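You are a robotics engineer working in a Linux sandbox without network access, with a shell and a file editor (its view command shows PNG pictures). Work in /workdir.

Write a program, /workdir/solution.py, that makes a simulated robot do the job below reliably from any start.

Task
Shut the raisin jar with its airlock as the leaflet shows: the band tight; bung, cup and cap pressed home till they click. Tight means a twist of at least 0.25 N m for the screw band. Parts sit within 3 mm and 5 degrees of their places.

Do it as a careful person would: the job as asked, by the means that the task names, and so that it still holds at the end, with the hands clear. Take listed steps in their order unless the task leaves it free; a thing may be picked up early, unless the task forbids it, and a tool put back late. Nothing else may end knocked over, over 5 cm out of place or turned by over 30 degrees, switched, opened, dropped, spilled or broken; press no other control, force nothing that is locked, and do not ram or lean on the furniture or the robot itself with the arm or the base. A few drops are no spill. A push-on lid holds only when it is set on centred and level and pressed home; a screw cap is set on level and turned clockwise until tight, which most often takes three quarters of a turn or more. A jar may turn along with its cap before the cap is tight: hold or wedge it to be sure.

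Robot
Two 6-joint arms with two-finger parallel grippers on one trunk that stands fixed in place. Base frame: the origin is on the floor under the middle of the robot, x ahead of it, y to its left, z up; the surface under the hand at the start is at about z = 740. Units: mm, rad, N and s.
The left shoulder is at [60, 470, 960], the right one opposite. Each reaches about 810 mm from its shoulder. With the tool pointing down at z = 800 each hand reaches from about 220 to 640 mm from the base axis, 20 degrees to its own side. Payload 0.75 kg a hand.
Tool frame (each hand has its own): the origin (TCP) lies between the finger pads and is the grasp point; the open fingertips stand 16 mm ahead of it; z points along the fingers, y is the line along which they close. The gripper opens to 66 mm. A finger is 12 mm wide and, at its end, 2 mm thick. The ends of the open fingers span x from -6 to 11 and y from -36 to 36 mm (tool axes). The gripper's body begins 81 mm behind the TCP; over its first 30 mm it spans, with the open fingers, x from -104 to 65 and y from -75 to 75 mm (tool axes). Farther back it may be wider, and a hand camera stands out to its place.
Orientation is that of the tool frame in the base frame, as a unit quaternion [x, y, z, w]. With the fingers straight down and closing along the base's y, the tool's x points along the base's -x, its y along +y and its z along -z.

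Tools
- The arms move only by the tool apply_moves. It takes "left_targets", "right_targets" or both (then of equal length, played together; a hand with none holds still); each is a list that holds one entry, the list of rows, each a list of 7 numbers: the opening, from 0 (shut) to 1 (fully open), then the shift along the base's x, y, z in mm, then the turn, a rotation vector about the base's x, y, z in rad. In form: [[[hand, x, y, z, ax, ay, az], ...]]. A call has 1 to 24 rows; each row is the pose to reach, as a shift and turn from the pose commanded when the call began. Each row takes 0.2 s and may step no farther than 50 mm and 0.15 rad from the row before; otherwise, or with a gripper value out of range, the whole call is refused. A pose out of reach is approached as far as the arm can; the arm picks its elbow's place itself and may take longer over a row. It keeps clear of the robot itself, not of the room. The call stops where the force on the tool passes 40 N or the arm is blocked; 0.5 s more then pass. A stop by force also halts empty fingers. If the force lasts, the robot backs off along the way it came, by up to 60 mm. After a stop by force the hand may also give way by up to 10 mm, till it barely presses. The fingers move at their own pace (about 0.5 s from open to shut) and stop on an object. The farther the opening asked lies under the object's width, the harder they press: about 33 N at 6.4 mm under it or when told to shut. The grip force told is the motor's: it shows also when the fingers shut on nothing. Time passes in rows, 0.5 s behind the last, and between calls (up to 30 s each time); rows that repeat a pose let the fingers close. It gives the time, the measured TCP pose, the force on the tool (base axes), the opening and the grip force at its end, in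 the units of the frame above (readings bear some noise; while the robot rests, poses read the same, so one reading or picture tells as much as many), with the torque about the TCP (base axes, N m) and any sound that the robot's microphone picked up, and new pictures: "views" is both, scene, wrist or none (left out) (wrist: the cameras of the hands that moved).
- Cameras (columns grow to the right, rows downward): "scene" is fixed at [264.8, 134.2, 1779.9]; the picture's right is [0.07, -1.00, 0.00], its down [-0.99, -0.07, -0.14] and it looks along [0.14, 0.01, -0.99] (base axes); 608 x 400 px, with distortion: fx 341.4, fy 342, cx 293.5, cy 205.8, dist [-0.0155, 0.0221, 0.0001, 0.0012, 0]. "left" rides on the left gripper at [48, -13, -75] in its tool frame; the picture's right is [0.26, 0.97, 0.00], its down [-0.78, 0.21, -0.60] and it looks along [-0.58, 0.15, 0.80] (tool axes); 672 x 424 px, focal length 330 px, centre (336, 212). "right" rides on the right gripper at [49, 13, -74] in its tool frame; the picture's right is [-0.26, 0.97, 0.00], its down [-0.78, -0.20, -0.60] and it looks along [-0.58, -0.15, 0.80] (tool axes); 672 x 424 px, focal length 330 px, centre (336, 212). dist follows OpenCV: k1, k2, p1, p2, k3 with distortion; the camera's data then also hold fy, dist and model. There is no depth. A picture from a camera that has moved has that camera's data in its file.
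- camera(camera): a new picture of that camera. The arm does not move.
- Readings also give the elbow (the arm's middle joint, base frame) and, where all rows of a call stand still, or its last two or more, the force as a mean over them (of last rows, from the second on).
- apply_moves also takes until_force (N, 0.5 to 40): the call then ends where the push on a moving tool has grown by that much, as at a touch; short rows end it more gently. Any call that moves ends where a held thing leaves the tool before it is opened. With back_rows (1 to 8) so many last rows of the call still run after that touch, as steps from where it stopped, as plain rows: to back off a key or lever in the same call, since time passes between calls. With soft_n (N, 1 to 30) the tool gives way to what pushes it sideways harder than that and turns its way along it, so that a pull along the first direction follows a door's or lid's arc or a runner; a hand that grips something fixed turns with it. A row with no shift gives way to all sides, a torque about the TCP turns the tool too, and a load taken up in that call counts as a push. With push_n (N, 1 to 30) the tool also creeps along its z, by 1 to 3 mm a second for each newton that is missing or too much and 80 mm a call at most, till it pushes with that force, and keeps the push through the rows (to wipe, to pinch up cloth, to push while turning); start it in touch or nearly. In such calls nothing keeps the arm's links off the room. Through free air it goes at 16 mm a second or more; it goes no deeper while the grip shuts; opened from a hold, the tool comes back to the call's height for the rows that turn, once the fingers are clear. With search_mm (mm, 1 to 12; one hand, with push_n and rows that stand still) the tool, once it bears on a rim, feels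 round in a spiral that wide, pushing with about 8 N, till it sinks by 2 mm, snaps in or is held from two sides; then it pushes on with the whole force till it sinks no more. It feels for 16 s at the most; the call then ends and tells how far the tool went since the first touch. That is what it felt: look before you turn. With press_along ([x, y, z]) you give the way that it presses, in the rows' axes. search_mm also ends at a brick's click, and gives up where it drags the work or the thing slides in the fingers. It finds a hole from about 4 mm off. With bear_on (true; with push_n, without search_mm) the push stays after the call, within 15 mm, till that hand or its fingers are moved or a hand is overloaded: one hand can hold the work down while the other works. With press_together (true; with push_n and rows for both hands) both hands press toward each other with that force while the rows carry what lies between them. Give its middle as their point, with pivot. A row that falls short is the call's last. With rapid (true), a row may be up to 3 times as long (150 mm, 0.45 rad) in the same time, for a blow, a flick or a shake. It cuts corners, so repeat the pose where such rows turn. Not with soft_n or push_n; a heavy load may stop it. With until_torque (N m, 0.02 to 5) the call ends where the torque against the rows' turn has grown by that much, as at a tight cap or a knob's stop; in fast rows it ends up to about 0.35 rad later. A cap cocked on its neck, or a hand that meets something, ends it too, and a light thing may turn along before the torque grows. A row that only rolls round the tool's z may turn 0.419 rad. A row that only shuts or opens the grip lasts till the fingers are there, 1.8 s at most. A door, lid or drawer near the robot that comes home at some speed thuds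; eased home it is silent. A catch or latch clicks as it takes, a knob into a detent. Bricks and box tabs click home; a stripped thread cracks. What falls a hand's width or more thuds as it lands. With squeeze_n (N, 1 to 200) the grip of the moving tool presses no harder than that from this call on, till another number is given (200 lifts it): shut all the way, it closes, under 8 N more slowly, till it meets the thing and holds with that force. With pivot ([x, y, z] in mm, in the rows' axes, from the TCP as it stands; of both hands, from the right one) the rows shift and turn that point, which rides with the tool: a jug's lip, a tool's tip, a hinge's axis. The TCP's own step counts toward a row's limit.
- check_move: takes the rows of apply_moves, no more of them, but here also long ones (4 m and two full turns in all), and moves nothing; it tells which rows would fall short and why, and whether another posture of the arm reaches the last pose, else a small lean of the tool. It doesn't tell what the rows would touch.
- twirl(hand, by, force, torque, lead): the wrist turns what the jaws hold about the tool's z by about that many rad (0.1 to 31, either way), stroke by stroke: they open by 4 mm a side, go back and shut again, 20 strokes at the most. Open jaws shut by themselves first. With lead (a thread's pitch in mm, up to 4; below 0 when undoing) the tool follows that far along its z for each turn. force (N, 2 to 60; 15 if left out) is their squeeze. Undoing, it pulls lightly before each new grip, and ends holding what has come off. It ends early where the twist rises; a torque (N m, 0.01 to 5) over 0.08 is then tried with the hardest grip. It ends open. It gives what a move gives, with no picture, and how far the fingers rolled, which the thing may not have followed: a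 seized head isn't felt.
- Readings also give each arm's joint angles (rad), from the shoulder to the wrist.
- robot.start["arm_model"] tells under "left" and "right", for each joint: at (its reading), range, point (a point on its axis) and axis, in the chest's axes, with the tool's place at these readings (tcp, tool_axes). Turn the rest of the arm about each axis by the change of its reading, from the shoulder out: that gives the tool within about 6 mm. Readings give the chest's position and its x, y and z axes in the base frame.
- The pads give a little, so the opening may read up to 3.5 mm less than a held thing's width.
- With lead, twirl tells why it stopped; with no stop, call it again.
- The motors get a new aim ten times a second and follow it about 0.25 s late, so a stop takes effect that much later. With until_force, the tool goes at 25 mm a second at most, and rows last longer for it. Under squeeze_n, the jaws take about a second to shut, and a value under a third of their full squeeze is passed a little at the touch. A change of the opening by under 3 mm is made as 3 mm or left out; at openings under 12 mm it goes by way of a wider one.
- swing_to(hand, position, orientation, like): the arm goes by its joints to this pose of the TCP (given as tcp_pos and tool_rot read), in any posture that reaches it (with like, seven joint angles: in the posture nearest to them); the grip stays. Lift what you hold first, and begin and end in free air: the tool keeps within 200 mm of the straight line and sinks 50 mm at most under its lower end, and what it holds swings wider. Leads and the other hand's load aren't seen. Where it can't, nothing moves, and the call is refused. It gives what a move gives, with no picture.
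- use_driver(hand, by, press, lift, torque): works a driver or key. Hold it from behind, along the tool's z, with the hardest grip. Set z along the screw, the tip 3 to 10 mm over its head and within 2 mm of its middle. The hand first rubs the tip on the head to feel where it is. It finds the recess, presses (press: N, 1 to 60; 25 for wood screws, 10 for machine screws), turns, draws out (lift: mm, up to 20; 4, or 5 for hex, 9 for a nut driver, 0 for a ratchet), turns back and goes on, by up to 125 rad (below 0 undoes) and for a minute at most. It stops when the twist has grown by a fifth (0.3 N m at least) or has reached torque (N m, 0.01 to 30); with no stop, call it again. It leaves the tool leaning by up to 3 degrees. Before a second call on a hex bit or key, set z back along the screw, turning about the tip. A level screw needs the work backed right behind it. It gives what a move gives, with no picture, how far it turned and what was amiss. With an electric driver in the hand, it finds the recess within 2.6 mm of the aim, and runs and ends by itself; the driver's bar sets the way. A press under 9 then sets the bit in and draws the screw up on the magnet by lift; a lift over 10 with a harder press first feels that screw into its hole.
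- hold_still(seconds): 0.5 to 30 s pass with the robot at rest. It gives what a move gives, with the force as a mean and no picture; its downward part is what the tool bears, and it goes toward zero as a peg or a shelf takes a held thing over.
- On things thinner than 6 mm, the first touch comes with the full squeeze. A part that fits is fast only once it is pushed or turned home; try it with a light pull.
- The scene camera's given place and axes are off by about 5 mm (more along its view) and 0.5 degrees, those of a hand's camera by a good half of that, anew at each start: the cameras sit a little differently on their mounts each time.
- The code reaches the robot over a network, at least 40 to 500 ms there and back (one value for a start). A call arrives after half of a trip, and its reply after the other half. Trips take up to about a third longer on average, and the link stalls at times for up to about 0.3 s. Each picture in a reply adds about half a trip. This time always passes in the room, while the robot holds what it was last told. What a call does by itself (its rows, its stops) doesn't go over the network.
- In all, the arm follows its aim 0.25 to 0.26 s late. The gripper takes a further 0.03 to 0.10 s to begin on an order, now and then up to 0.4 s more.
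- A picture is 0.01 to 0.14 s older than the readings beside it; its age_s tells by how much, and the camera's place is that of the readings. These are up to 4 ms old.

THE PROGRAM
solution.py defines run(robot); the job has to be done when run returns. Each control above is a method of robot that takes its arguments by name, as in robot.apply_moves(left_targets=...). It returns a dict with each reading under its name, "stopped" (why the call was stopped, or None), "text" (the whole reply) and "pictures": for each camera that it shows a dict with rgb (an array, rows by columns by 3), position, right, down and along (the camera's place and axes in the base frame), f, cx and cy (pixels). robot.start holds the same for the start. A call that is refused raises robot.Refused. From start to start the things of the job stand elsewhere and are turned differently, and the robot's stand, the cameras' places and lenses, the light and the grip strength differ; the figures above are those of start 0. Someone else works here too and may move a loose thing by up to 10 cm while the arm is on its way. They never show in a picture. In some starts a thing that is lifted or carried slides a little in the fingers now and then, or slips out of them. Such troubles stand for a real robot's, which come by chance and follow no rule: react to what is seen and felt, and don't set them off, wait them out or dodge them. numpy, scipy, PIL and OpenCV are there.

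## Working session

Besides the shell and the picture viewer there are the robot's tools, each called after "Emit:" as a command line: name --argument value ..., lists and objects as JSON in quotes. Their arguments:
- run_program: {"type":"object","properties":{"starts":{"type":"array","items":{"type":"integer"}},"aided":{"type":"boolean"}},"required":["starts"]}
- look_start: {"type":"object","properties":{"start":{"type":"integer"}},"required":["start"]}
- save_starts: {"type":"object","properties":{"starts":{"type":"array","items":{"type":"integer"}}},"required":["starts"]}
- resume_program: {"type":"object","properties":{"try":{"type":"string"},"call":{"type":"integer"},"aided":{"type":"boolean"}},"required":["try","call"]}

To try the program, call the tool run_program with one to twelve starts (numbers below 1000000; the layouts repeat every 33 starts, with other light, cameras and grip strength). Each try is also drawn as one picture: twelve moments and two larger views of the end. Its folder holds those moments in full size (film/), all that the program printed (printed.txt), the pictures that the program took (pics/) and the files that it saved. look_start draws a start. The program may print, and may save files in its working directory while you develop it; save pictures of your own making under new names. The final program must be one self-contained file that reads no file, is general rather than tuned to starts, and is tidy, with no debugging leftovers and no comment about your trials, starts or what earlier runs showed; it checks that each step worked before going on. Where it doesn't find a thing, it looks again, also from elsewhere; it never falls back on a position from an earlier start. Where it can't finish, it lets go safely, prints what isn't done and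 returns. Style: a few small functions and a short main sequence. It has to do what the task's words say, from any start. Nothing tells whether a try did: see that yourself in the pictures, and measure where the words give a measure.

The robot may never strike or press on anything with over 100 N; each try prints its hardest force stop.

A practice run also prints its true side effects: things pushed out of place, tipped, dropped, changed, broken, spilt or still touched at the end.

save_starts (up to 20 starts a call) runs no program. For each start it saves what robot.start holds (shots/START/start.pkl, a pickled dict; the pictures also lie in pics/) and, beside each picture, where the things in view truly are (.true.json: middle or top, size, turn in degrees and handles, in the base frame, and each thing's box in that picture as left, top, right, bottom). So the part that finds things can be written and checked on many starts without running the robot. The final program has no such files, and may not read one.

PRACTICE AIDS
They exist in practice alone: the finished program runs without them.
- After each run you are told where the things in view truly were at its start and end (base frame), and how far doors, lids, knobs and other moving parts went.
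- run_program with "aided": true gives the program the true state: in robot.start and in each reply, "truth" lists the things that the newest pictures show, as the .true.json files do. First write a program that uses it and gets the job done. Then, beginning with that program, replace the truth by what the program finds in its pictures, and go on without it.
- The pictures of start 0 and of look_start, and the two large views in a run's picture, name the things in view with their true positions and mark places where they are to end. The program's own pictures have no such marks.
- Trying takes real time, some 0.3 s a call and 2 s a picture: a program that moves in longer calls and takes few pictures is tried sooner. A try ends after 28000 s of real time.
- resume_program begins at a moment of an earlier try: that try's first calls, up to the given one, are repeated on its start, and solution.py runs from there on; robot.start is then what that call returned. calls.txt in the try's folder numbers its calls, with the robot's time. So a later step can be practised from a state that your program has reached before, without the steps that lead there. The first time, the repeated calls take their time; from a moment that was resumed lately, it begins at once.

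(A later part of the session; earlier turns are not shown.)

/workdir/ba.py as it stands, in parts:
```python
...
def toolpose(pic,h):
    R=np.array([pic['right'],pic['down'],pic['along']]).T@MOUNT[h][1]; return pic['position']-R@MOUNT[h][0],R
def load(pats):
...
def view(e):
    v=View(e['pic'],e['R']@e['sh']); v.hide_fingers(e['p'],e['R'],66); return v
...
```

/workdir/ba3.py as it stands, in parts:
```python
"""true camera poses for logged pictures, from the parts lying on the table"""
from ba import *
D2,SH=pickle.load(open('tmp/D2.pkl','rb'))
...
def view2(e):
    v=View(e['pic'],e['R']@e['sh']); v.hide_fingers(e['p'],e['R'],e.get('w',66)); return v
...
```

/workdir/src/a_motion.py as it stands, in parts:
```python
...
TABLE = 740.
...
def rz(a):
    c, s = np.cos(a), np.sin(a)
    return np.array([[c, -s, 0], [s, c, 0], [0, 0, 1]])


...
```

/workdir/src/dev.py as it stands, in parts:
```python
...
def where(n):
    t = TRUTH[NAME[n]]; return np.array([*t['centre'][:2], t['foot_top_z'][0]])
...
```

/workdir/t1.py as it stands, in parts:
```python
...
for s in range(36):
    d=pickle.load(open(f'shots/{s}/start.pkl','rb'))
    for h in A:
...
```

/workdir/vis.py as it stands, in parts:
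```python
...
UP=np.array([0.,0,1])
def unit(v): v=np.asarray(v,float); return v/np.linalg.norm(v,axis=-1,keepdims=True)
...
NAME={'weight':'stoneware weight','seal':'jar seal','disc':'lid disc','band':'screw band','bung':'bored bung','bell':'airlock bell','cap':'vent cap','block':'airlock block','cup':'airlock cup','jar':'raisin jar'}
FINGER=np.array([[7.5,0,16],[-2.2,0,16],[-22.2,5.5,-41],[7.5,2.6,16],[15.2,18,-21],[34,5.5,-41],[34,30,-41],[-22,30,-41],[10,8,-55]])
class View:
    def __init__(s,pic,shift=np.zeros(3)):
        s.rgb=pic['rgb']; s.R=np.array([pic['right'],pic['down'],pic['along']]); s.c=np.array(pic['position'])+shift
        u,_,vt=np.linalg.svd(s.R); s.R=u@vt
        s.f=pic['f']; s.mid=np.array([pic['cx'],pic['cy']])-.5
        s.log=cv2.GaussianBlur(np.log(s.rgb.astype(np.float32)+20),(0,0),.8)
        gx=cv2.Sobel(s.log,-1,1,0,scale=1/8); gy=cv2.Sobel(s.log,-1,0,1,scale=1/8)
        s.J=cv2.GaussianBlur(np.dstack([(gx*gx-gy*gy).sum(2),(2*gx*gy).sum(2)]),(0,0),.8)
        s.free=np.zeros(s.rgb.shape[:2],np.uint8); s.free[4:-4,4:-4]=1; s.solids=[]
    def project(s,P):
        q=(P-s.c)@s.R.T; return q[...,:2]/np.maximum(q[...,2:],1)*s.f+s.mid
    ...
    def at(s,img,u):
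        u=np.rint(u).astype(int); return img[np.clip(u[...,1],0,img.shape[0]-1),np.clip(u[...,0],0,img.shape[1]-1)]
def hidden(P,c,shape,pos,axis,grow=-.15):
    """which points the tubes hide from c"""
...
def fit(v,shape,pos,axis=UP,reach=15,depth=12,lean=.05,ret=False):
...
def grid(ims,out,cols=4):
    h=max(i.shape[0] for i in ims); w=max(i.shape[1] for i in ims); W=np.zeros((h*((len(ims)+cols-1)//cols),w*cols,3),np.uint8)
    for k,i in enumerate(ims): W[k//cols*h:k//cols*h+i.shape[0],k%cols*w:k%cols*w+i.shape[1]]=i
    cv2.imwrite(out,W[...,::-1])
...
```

View /workdir/tmp/s.png

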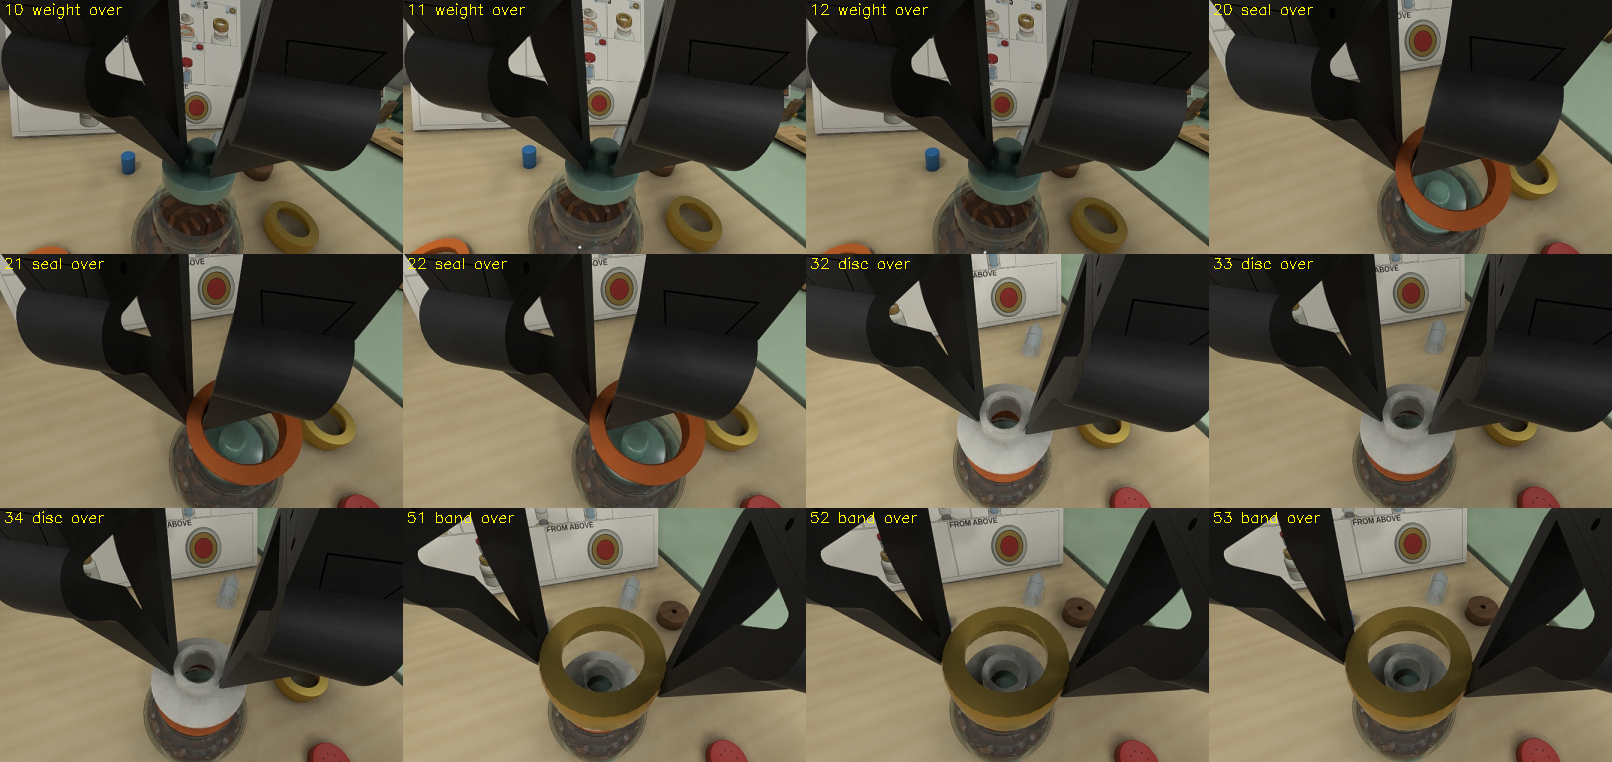

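```bash
cd /workdir; cat > t8.py <<'E'
from ba3 import *
import vis
D=pickle.load(open('tmp/DJ.pkl','rb')); V=[]
for e in D:
    v=view2(e); v.c=e['c']; v.R=e['Rc']; c=np.array([*e['T']['jar']['centre'][:2],740.]); u=v.project(c+UP*110); d=v.c-c-UP*118
    if e['q']<.4 or 'weight' in e['tag'] or not(60<u[0]<610 and 50<u[1]<370) or np.linalg.norm(d)>260 or not v.at(v.free,u): continue
    V.append((v,c))
def jar_outline(v,shape,pos,axis,gap=1.6):
    profs,rings=shape
    e1=v.c-pos; H=e1@axis; e1=e1-H*axis; dist=np.linalg.norm(e1); e1/=dist; e2=np.cross(axis,e1); P=[];T=[]
    def ring(r,z,a): a=a[:,None]; P.append(pos+z*axis+r*(np.cos(a)*e1+np.sin(a)*e2)); T.append(np.cos(a)*e2-np.sin(a)*e1)
    for prof in profs:
        prof=np.array(prof); a=np.linspace(-np.pi,np.pi,int(240/gap),endpoint=False)
        i=((prof[:,:1]-dist*np.cos(a))/(H-prof[:,1:])).argmax(0); ring(prof[i[i>0],:1],prof[i[i>0],1:],a[i>0])
        ro=prof[0,0]
        if dist>ro*1.2:
            z=np.arange(40,82,gap*1.5)[:,None]; c=ro/dist
            for sg in (1,-1): P.append(pos+z*axis+ro*(c*e1+sg*np.sqrt(1-c*c)*e2)); T.append(np.tile(axis,(len(z),1)))
    for r,z,span in rings: ring(r,z,np.linspace(-span,span,int(2*span*r/gap)))
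    P=np.vstack(P);T=np.vstack(T); keep=v.at(v.free,v.project(P))>0
    for o in v.solids: keep&=~hidden(P,v.c,*o,grow=1.)
    return P[keep],T[keep]
vis.outline=jar_outline
OUTER=[(40.3,0),(40.4,84),(38,90.5),(34.2,98.3)]; INNER=[(37.4,0),(37.6,83),(31,96.5)]
RIM=[(23.2,118,1.9)]; RAIS=[(12.9,92,3.1),(15.8,91.5,3.1)]
rng=np.random.default_rng(0)
if __name__=='__main__':
  for name,sh in dict(outer=([OUTER],[]),both=([OUTER,INNER],[]),both_rim=([OUTER,INNER],RIM),all=([OUTER,INNER],RIM+RAIS),outer_rim=([OUTER],RIM),rims=([OUTER,INNER],RIM+[(26.3,118,3.1)]),rimrais=([],RIM+RAIS)).items():
    E=[]
    for v,c in V:
        f=vis.fit(v,sh,c+rng.normal(size=3)*[4,4,3],UP,15,12,.003)
        if f is None: continue
        e1=unit((v.c-c)*[1,1,0]); d=f[0]+f[1]*118-c-UP*118; E.append([d@e1,d@np.cross(UP,e1),d[2],f[2]])
    E=np.array(E); print(name,len(E),'med',np.median(E,0).round(2),'mad',(1.48*np.median(abs(E-np.median(E,0)),0)).round(2),'bad',(np.hypot(E[:,0],E[:,1])>2).sum(),'max',np.hypot(E[:,0],E[:,1]).max().round(1))
E
python3 t8.py
```

```text
outer 37 med [-1.83  0.01 -2.86  0.48] mad [3.17 0.83 4.45 0.14] bad 18 max 5.7
both 37 med [ 0.06 -0.09 -0.45  0.42] mad [0.86 0.64 0.69 0.07] bad 2 max 2.9
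both_rim 37 med [-0.02 -0.14 -0.64  0.39] mad [0.87 0.69 0.78 0.11] bad 2 max 8.4
all 37 med [ 0.18 -0.09 -0.56  0.37] mad [0.84 0.62 0.69 0.08] bad 0 max 1.9
outer_rim 37 med [-0.15 -0.03 -0.8   0.47] mad [1.24 0.67 1.36 0.18] bad 9 max 6.9
rims 37 med [-0.17 -0.05 -0.59  0.32] mad [1.12 0.72 0.83 0.07] bad 6 max 7.3
rimrais 37 med [-0.02 -0.08 -1.58  0.44] mad [0.8  0.54 0.54 0.07] bad 6 max 4.8
```

```bash
cd /workdir; df -h . | tail -1; du -sh runs; ls runs/014_start33 runs/014_start33/pics | head -20; cat > t9.py <<'E'
from ba3 import *
ims=[]
for e in D2:
    if 'cup' not in e['T']: continue
    v=view2(e); v.c=e['c']; v.R=e['Rc']; c=np.array(e['T']['cup']['centre']); u=v.project(c); d=np.linalg.norm(v.c-c)
    if not(80<u[0]<590 and 60<u[1]<360) or d>200 or not v.at(v.free,u): continue
    im=cv2.resize(v.rgb,None,fx=3,fy=3,interpolation=cv2.INTER_CUBIC); s=int(330/d*52*3)
    im=cv2.getRectSubPix(im,(2*s,2*s),tuple(map(float,u*3))); im=cv2.resize(im,(400,400),interpolation=cv2.INTER_AREA)[::-1,::-1].copy(); cv2.putText(im,f"{d:.0f} {e['T']['cup']['yaw']}",(3,14),0,.5,(255,255,0)); ims.append(im)
print(len(ims)); grid(ims[::max(1,len(ims)//8)][:8],'tmp/s.png',4)
E
python3 t9.py
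```

```text
/dev/vda        252G  2.6G   79G   4% /
791M	runs
runs/014_start33:
calls.txt
film
film.png
log.pkl
out.txt
pics
printed.txt
solution.py

runs/014_start33/pics:
000_left.json
000_left.png
000_right.json
000_right.png
000_scene.json
000_scene.png
003_left.json
003_left.png
017_left.json
4
```

View /workdir/tmp/s.png

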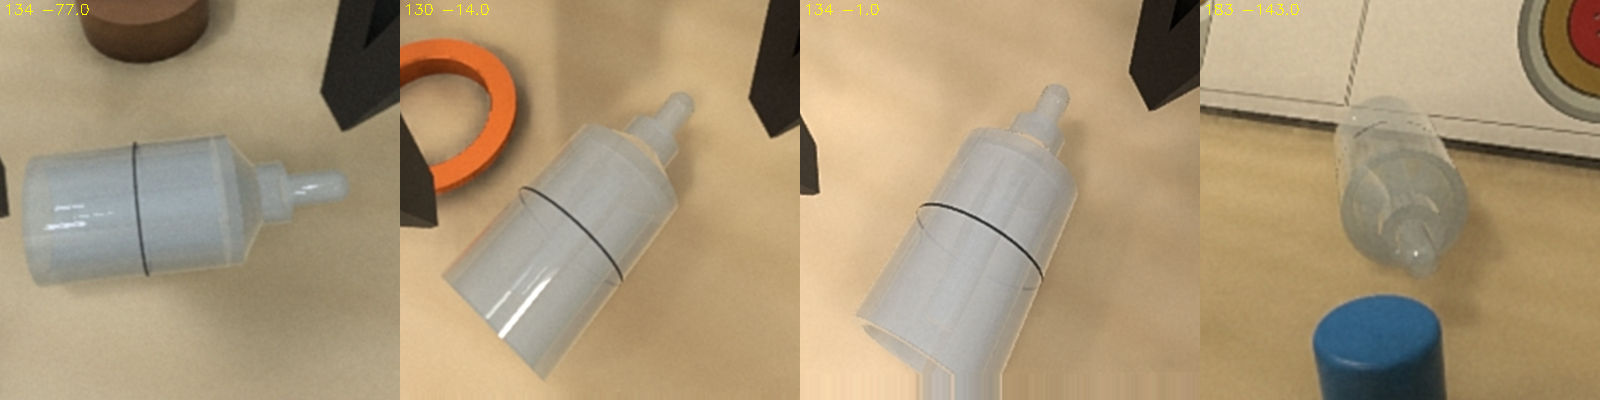

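```bash
cd /workdir; cat > c1.py <<'E'
import pickle,json,glob,numpy as np,cv2
from vis import NAME
np.set_printoptions(precision=2,suppress=True,linewidth=200)
S=pickle.load(open('shots/3/start.pkl','rb')); print({k:(v if k!='rgb' else v.shape) for k,v in S['pictures']['scene'].items()}); print({k:(v if k!='rgb' else v.shape) for k,v in S['pictures']['left'].items()})
print({tuple(pickle.load(open(f'shots/{s}/start.pkl','rb'))['pictures'][c].keys()) for s in range(36) for c in ('left','right')})
ims=[]
for s in range(36):
    p=pickle.load(open(f'shots/{s}/start.pkl','rb'))['pictures']['scene']; K=np.array([[p['f'],0,p['cx']],[0,p.get('fy',p['f']),p['cy']],[0,0,1]]); R=np.array([p['right'],p['down'],p['along']])
    X,Y=np.meshgrid(np.arange(850,100,-3.),np.arange(500,-500,-3.),indexing='ij'); q=(np.dstack([X,Y,X*0+740])-p['position'])@R.T
    u=cv2.projectPoints(q.reshape(-1,3),np.zeros(3),np.zeros(3),K,np.array(p.get('dist',[0]*5),float))[0].reshape(*X.shape,2).astype('f')
    im=cv2.remap(p['rgb'],u[...,0],u[...,1],cv2.INTER_LINEAR); cv2.putText(im,str(s),(3,14),0,.5,(255,255,0)); ims.append(im)
from vis import grid
grid(ims[:20],'tmp/s.png',5)
E
python3 c1.py
```

```text
{'position': array([  25.9, -231.5, 2053.2]), 'right': array([ 0.52, -0.86,  0.  ]), 'down': array([-0.8 , -0.48, -0.35]), 'along': array([ 0.3 ,  0.18, -0.94]), 'f': 535.9, 'cx': 293.5, 'cy': 205.8, 'fy': 536.8, 'dist': array([-0.02,  0.02,  0.  ,  0.  ,  0.  ]), 'model': 'radial', 'age_s': 0.055, 'rgb': (400, 608, 3)}
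{'position': array([ 225.1,   82.6, 1130.5]), 'right': array([-0.25,  0.97,  0.02]), 'down': array([0.78, 0.19, 0.59]), 'along': array([ 0.57,  0.17, -0.81]), 'f': 329.6, 'cx': 336.0, 'cy': 212.0, 'age_s': 0.041, 'rgb': (424, 672, 3)}
{('position', 'right', 'down', 'along', 'f', 'cx', 'cy', 'age_s', 'rgb')}
```

View /workdir/tmp/s.png

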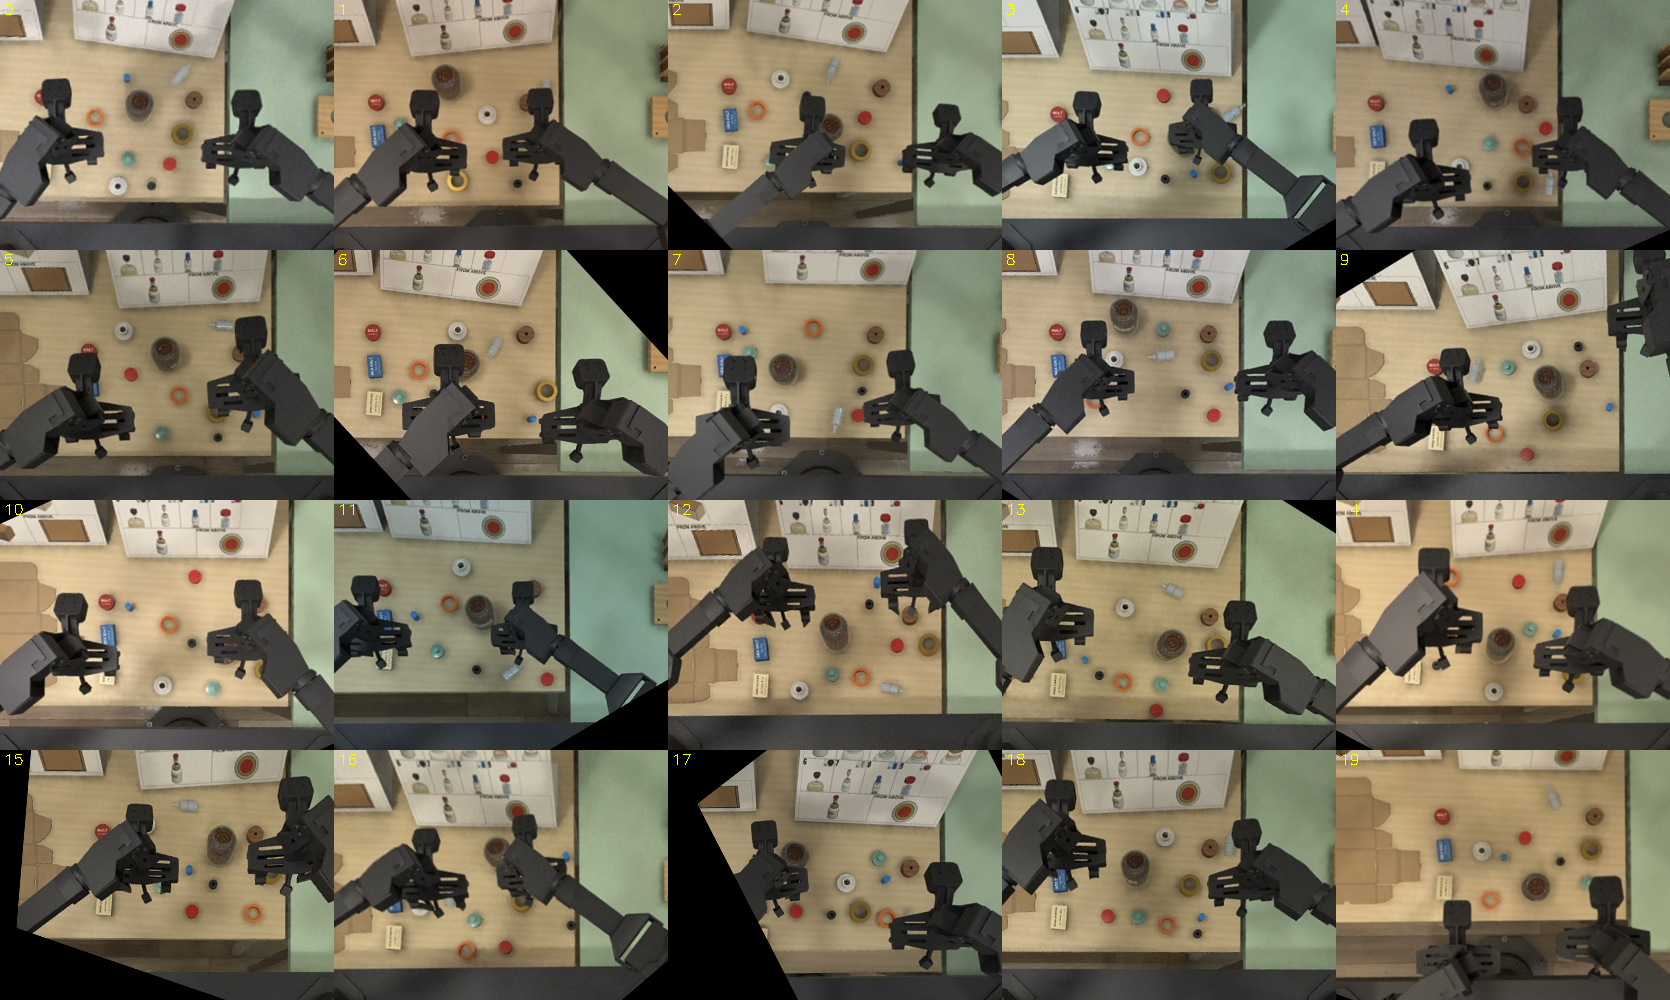

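```bash
cd /workdir; cat > src/c_view.py <<'E'


class View:
    """One picture and the camera that took it."""

    def __init__(self, picture, shift=0.):
        self.rgb, self.f, self.mid = picture['rgb'], picture['f'], np.array([picture['cx'], picture['cy']]) - .5
        if 'dist' in picture:
            lens = [np.array([[self.f, 0, self.mid[0]], [0, fy, self.mid[1]], [0, 0, 1]]) for fy in (picture['fy'], self.f)]
            self.rgb = cv2.undistort(self.rgb, lens[0], np.array(picture['dist']), None, lens[1])
        self.axes = Rot.from_matrix([picture['right'], picture['down'], picture['along']]).as_matrix()
        self.eye = np.array(picture['position']) + shift
        self.log = cv2.GaussianBlur(np.log(self.rgb.astype(np.float32) + 20), (0, 0), .8)
        gx, gy = cv2.Sobel(self.log, -1, 1, 0, scale=1 / 8), cv2.Sobel(self.log, -1, 0, 1, scale=1 / 8)
        self.edges = cv2.GaussianBlur(np.dstack([(gx * gx - gy * gy).sum(2), (2 * gx * gy).sum(2)]), (0, 0), .8)
        self.open = np.zeros(self.rgb.shape[:2], np.uint8)
        self.open[4:-4, 4:-4] = 1
        self.solids = []

    def project(self, P):
        q = (P - self.eye) @ self.axes.T
        return q[..., :2] / np.maximum(q[..., 2:], 1) * self.f + self.mid

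    def ray(self, pixel):
        return unit(np.r_[(pixel - self.mid) / self.f, 1] @ self.axes)

    def at(self, image, pixels):
        u = np.clip(np.rint(pixels), 0, np.array(image.shape[1::-1]) - 1).astype(int)
        return image[u[..., 1], u[..., 0]]

    def cover(self, P):
        hull = cv2.convexHull(np.int32(self.project(P)))
        cv2.fillConvexPoly(self.open, hull, 0)
        cv2.polylines(self.open, [hull], True, 0, 7)

    def tints(self):
        """Each pixel's brightness, redness and blueness against the table's."""
        pixels = self.project(table_grid((330, 620), (-200, 330), 6))
        d = self.log - np.median(self.at(self.log, pixels)[self.at(self.open, pixels) > 0], 0)
        return np.dstack([d.mean(2), d[..., 0] - d[..., 1], d[..., 2] - d[..., 1]])


def table_grid(xs, ys, step):
    x, y = np.meshgrid(np.arange(*xs, step), np.arange(*ys, step))
    return np.stack([x, y, np.full(x.shape, TABLE)], -1).reshape(-1, 3)
E
cat > c2.py <<'E'
import pickle,json,glob,numpy as np,cv2,re
from vis import NAME,FINGER
from ba import toolpose
exec(open('src/a_motion.py').read()); exec(open('src/c_view.py').read())
np.set_printoptions(precision=2,suppress=True,linewidth=200)
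def fingers(v,p,R,w):
    for sg in (1,-1):
        P=((FINGER+[0,w/2,0])*[1,sg,1])@R.T+p
        for idx in ([0,1,2,3,4,5,7],[2,4,5,6,7,8]): v.cover(P[idx])
def samples():
    for s in range(36):
        S=pickle.load(open(f'shots/{s}/start.pkl','rb'))
        for c in ('scene','left','right'):
            v=View(S['pictures'][c]); T={t['name']:t for t in json.load(open(f'shots/{s}/pics/000_{c}.true.json'))['things']}
            if c!='scene': fingers(v,*toolpose(S['pictures'][c],c),66)
            yield f'{s}{c}',c,v,T
    for f in sorted(glob.glob('runs/007_*/log.pkl')+glob.glob('runs/005_*/log.pkl')):
        for i,e in enumerate(pickle.load(open(f,'rb'))):
            c=e['cam']; pic=e['r']['pictures'][c]; v=View(pic)
            if c!='scene': fingers(v,*toolpose(pic,c),66)
            yield f'{f[5:-8]}#{i}',c,v,{t['name']:t for t in e['r']['truth']}
RING=dict(weight=(14,11),seal=(23,9),disc=(20,9),band=(25.5,21),bung=(9,15),bell=(4,22),cap=(11,11),block=(14,20),jar=(25,85),cup=(7,16))
if __name__=='__main__':
    out={}
    for tag,c,v,T in samples():
        try: t=v.tints()
        except Exception as e: continue
        if not np.isfinite(t).all(): continue
        for n,(r,z) in RING.items():
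            if NAME[n] not in T or 'box' not in T[NAME[n]]: continue
            th=T[NAME[n]]; b=th['box']; cen=np.array(th['centre'])
            if b[0]<3 or b[1]<3 or b[2]>v.rgb.shape[1]-3 or b[3]>v.rgb.shape[0]-3: continue
            a=np.linspace(0,6.28,16,endpoint=False)[:,None]; ring=np.c_[np.cos(a),np.sin(a),0*a]
            hull=v.project(np.vstack([cen+ring*th['size'][0]/2+UP*k*min(th['size'][2],32 if n=='cup' else 999)/2 for k in (-1,1)]))
            off=np.array([b[0]+b[2],b[1]+b[3]])/2-.5-(hull.min(0)+hull.max(0))/2
            if n!='cup' and abs(np.ptp(hull,axis=0)/[b[2]-b[0],b[3]-b[1]]-1).max()>.25: continue
            u=v.project(np.r_[cen[:2],740+z]+ring*r)+off
            if not v.at(v.open,u).all(): continue
            out.setdefault(n,[]).append((c=='scene',v.at(t,u)))
    pickle.dump(out,open('tmp/col.pkl','wb'))
    for n,L in out.items():
        for sc in (1,0):
            M=np.array([np.median(x,0) for s,x in L if s==sc]); print(n,'scene' if sc else 'wrist',len(M),'med',np.median(M,0),'p5',np.percentile(M,5,0),'p95',np.percentile(M,95,0))
E
python3 c2.py 2>/dev/null
```

```text
weight scene 26 med [-0.11 -0.3   0.12] p5 [-0.24 -0.32  0.08] p95 [ 0.01 -0.27  0.14]
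weight wrist 25 med [-0.13 -0.33  0.13] p5 [-0.24 -0.34  0.12] p95 [-0.07 -0.31  0.14]
seal scene 32 med [-0.24  0.36 -0.23] p5 [-0.38  0.27 -0.29] p95 [-0.05  0.4  -0.16]
seal wrist 25 med [-0.34  0.46 -0.36] p5 [-0.47  0.4  -0.41] p95 [-0.24  0.49 -0.3 ]
disc scene 26 med [ 0.2  -0.08  0.16] p5 [ 0.08 -0.1   0.13] p95 [ 0.39 -0.07  0.17]
disc wrist 16 med [ 0.16 -0.09  0.16] p5 [ 0.03 -0.09  0.15] p95 [ 0.23 -0.08  0.18]
band scene 27 med [-0.39  0.06 -0.32] p5 [-0.55  0.01 -0.35] p95 [-0.12  0.08 -0.14]
band wrist 29 med [-0.43  0.07 -0.4 ] p5 [-0.49  0.05 -0.42] p95 [-0.25  0.08 -0.38]
bung scene 32 med [-0.84 -0.06  0.14] p5 [-0.94 -0.09  0.09] p95 [-0.54 -0.02  0.18]
bung wrist 26 med [-0.91 -0.09  0.21] p5 [-1.05 -0.1   0.19] p95 [-0.79 -0.08  0.23]
bell scene 32 med [-0.25 -0.6   0.53] p5 [-0.41 -0.69  0.44] p95 [-0.07 -0.49  0.56]
bell wrist 33 med [-0.31 -0.72  0.56] p5 [-0.5  -0.79  0.53] p95 [-0.25 -0.61  0.59]
cap scene 34 med [-0.47  0.76  0.13] p5 [-0.6   0.68  0.09] p95 [-0.31  0.84  0.16]
cap wrist 25 med [-0.54  0.81  0.14] p5 [-0.64  0.76  0.1 ] p95 [-0.41  0.84  0.15]
block scene 25 med [-0.48  0.16 -0.04] p5 [-0.55  0.14 -0.07] p95 [-0.33  0.18 -0.01]
block wrist 31 med [-0.54  0.17 -0.06] p5 [-0.57  0.16 -0.08] p95 [-0.41  0.19 -0.03]
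jar scene 28 med [-0.63  0.02  0.09] p5 [-0.83 -0.07  0.06] p95 [-0.49  0.04  0.16]
jar wrist 13 med [-0.65  0.02  0.09] p5 [-0.71  0.    0.07] p95 [-0.58  0.05  0.12]
cup scene 34 med [ 0.08 -0.12  0.2 ] p5 [-0.11 -0.15  0.17] p95 [ 0.24 -0.1   0.21]
cup wrist 27 med [ 0.01 -0.13  0.21] p5 [-0.05 -0.13  0.19] p95 [ 0.12 -0.11  0.22]
```

```bash
cd /workdir; cat > src/d_find.py <<'E'


def circle(r, z=0., n=16):
    a = np.linspace(0, 2 * np.pi, n, endpoint=False)
    return np.c_[r * np.cos(a), r * np.sin(a), np.full(n, z)]


def likeness(tints, colour):
    spread = np.r_[.25, .04 + .17 * np.abs(colour[1:]) + .05 * np.hypot(*colour[1:])]
    return np.exp(-.5 * (((tints - colour) / spread) ** 2).sum(2))


def bare(tints):
    """How much each pixel looks like the bare table, lit or in shade."""
    return likeness(np.dstack([tints[..., 0] / 2, tints[..., 1:]]), np.zeros(3))


def spot(view, name, places):
    """Which of these places on the table looks most like the part: (score, its middle's place, its stem's heading)."""
    part, tints = PARTS[name], view.tints()
    like, table = likeness(tints, np.array(part.colour)) * view.open, np.where(view.open, bare(tints), .5)
    places = places[view.at(view.open, view.project(places + UP * part.height / 2)) > 0]
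    seen = lambda image, offsets: view.at(image, view.project(places[:, None] + offsets)).mean(1)
    inside = np.vstack([circle(r, z) for r, z in part.patches])
    if len(places) == 0:
        return 0., None, 0.
    places = places[np.argsort(-seen(like, inside))[:3000]]
    best = 0., None, 0.
    for heading in np.radians(np.arange(0, 360, 12)) if name == 'cup' else [0.]:
        rings = [circle(part.radius + gap) for gap in (3.5, 8)]
        if name == 'cup':
            inside, rings = CUP_INSIDE @ rz(heading).T, [(CUP_AROUND * grow) @ rz(heading).T for grow in (1, 1.2)]
        behind = UP * part.height * (unit((places - view.eye) * [1, 1, 0]) @ unit(rings[0]).T > .1)[..., None]
        score = seen(like, inside) * (1 - seen(like, rings[0] + behind)) ** 2 * (.1 + seen(table, rings[1] + behind))
        if score.max() > best[0]:
            best = score.max(), places[score.argmax()], heading
    return best


CUP_INSIDE = np.array([(x, y, 16) for x in (-33, -22, -3, 8) for y in (-11, 0, 11)] + [(x, 0, 16) for x in (18, 23, 28, 33)])
CUP_AROUND = np.array([(x, s * y, 0) for x, y in ((-42, 5), (-42, 13), (-33, 20), (-18, 20), (-3, 20), (11, 20), (24, 13), (33, 10), (43, 3)) for s in (-1, 1)])
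E
cat > c3.py <<'E'
from c2 import *
from collections import namedtuple
Part=namedtuple('Part','radius height colour patches')
PARTS=dict(weight=Part(21,23,(-.12,-.32,.12),[(8,11),(16,10)]),seal=Part(27,9,(-.29,.41,-.3),[(23,8)]),disc=Part(27,14,(.18,-.08,.16),[(17,9),(23,8)]),
band=Part(31,21,(-.41,.06,-.36),[(25.5,20),(27,12)]),bung=Part(13,19,(-.87,-.07,.17),[(8,15),(5,8)]),bell=Part(10,30,(-.28,-.66,.55),[(5,24),(5,10)]),cap=Part(19.5,12,(-.5,.78,.13),[(6,11),(14,9)]),
block=Part(24,20,(-.5,.16,-.05),[(10,20),(19,12)]),jar=Part(40,100,(-.64,.02,.09),[(28,80),(30,40)]),cup=Part(38,28,(.04,-.125,.2),[(9,16)]))
exec(open('src/d_find.py').read())
if __name__=='__main__':
  import sys,time; res={}; G=table_grid((170,760),(-400,420),3); t0=time.time()
  for tag,c,v,T in samples():
    if (c=='scene')!=(sys.argv[1]=='scene'): continue
    tt=v.tints()
    if not np.isfinite(tt).all(): continue
    v.tints=lambda:tt
    for n in PARTS:
        sc,pos,hd=spot(v,n,G); th=T.get(NAME[n])
        if pos is None: continue
        if th is None or 'box' not in th: res.setdefault(n,[]).append((tag,'absent',sc,0)); continue
        b=th['box']; u=v.project(pos+UP*PARTS[n].height/2); ok=b[0]<u[0]<b[2] and b[1]<u[1]<b[3]
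        res.setdefault(n,[]).append((tag,'hit' if ok else 'miss',sc,np.hypot(*(pos[:2]-th['centre'][:2]))))
  print(time.time()-t0)
  for n,L in res.items():
    h=np.array([x[2:] for x in L if x[1]=='hit']); print(n,'hits',len(h),'score',np.percentile(h[:,0],[0,10,50,100]),'err',np.percentile(h[:,1],[50,100]).round(0),'miss',sorted([(round(float(x[2]),2),x[0]) for x in L if x[1]=='miss'])[-3:],'absent',sorted([(round(float(x[2]),2),x[0]) for x in L if x[1]=='absent'])[-3:])
E
python3 c3.py scene 2>&1 | tail -12 & python3 c3.py wrist 2>/dev/null >tmp/w.txt; wait; cat tmp/w.txt
```

```text
60.197972774505615
weight hits 33 score [0.09 0.19 0.72 0.97] err [ 9. 21.] miss [(0.03, '14scene'), (0.05, '3scene'), (0.07, '20scene')] absent [(0.8, '007_start10#0'), (0.81, '007_start6#0'), (0.95, '007_start17#0')]
seal hits 33 score [0.08 0.24 0.62 0.95] err [ 8. 22.] miss [(0.06, '8scene'), (0.1, '27scene'), (0.17, '14scene')] absent [(0.86, '007_start20#0'), (0.95, '007_start17#0'), (0.95, '007_start6#0')]
disc hits 25 score [0.23 0.53 0.83 0.9 ] err [ 7. 23.] miss [(0.35, '7scene'), (0.37, '26scene'), (0.48, '15scene')] absent [(0.92, '007_start20#0'), (0.92, '007_start6#0'), (0.93, '007_start17#0')]
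band hits 31 score [0.03 0.11 0.62 0.97] err [ 8. 20.] miss [(0.11, '15scene'), (0.13, '22scene'), (0.17, '14scene')] absent [(0.89, '007_start5#0'), (0.94, '007_start3#0'), (1.02, '007_start17#0')]
bung hits 23 score [0.3  0.54 0.71 0.85] err [ 8. 13.] miss [(0.37, '2scene'), (0.43, '11scene'), (0.66, '12scene')] absent [(0.8, '007_start5#0'), (0.8, '007_start6#0'), (0.86, '007_start10#0')]
bell hits 33 score [0.04 0.25 0.67 0.97] err [ 8. 21.] miss [(0.19, '2scene')] absent [(0.88, '007_start32#0'), (0.92, '007_start20#0'), (0.94, '007_start17#0')]
cap hits 33 score [0.31 0.48 0.83 1.02] err [ 7. 23.] miss [(0.06, '14scene'), (0.27, '16scene')] absent [(0.95, '007_start17#0'), (1.0, '007_start20#0'), (1.01, '007_start6#0')]
block hits 27 score [0.17 0.4  0.74 0.91] err [ 9. 18.] miss [(0.06, '3scene'), (0.14, '24scene'), (0.2, '1scene')] absent [(0.82, '007_start20#0'), (0.83, '17scene'), (0.91, '007_start17#0')]
jar hits 28 score [0.15 0.21 0.52 0.76] err [12. 26.] miss [(0.15, '26scene'), (0.18, '10scene'), (0.18, '30scene')] absent [(0.59, '007_start6#0'), (0.66, '007_start10#0'), (0.68, '007_start20#0')]
cup hits 30 score [0.08 0.4  0.63 0.8 ] err [ 8. 23.] miss [(0.11, '1scene'), (0.3, '30scene'), (0.33, '17scene')] absent [(0.68, '007_start20#0'), (0.68, '007_start32#0'), (0.8, '007_start17#0')]
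128.97421717643738
weight hits 40 score [0.11 0.23 0.78 1.  ] err [17. 50.] miss [(0.07, '35right'), (0.08, '6right'), (0.1, '4right')] absent [(0.86, '007_start17#12'), (0.86, '007_start26#1'), (0.87, '007_start3#1')]
seal hits 33 score [0.25 0.32 0.73 0.91] err [17. 44.] miss [(0.13, '29right'), (0.14, '24left'), (0.15, '4right')] absent [(0.7, '007_start6#4'), (0.71, '007_start32#10'), (0.72, '007_start32#2')]
disc hits 29 score [0.3  0.48 0.79 0.97] err [19. 57.] miss [(0.28, '31right'), (0.28, '34right'), (0.28, '6right')] absent [(0.9, '007_start20#7'), (0.92, '007_start6#5'), (0.94, '007_start6#4')]
band hits 43 score [0.2  0.26 0.72 1.01] err [13. 42.] miss [(0.11, '35left'), (0.12, '21left'), (0.14, '32left')] absent [(0.56, '007_start5#5'), (0.68, '007_start32#2'), (0.7, '007_start17#11')]
bung hits 36 score [0.21 0.33 0.55 0.7 ] err [15. 47.] miss [(0.21, '5left'), (0.23, '8left'), (0.31, '15left')] absent [(0.65, '007_start20#4'), (0.65, '007_start20#5'), (0.68, '007_start10#1')]
bell hits 36 score [0.06 0.39 0.8  0.9 ] err [15. 39.] miss [(0.26, '34left'), (0.3, '24left'), (0.31, '21right')] absent [(0.72, '007_start10#2'), (0.78, '007_start32#11'), (0.85, '007_start6#9')]
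cap hits 38 score [0.23 0.46 0.87 1.02] err [16. 43.] miss [(0.26, '18left'), (0.28, '23left'), (0.35, '7left')] absent [(1.0, '007_start10#6'), (1.01, '007_start3#7'), (1.02, '007_start10#9')]
block hits 30 score [0.56 0.68 0.84 0.93] err [17. 50.] miss [(0.15, '27left'), (0.16, '0left'), (0.18, '9right')] absent [(0.82, '007_start3#9'), (0.94, '17right'), (0.96, '15right')]
jar hits 35 score [0.05 0.19 0.34 0.61] err [22. 66.] miss [(0.21, '24left'), (0.22, '19left'), (0.23, '29left')] absent [(0.3, '007_start5#8'), (0.31, '005_start0#12'), (0.36, '007_start10#9')]
cup hits 36 score [0.35 0.46 0.68 0.88] err [17. 41.] miss [(0.48, '20left'), (0.48, '24left'), (0.51, '29right')] absent [(0.78, '007_start20#4'), (0.82, '007_start20#5'), (0.85, '007_start20#3')]
```

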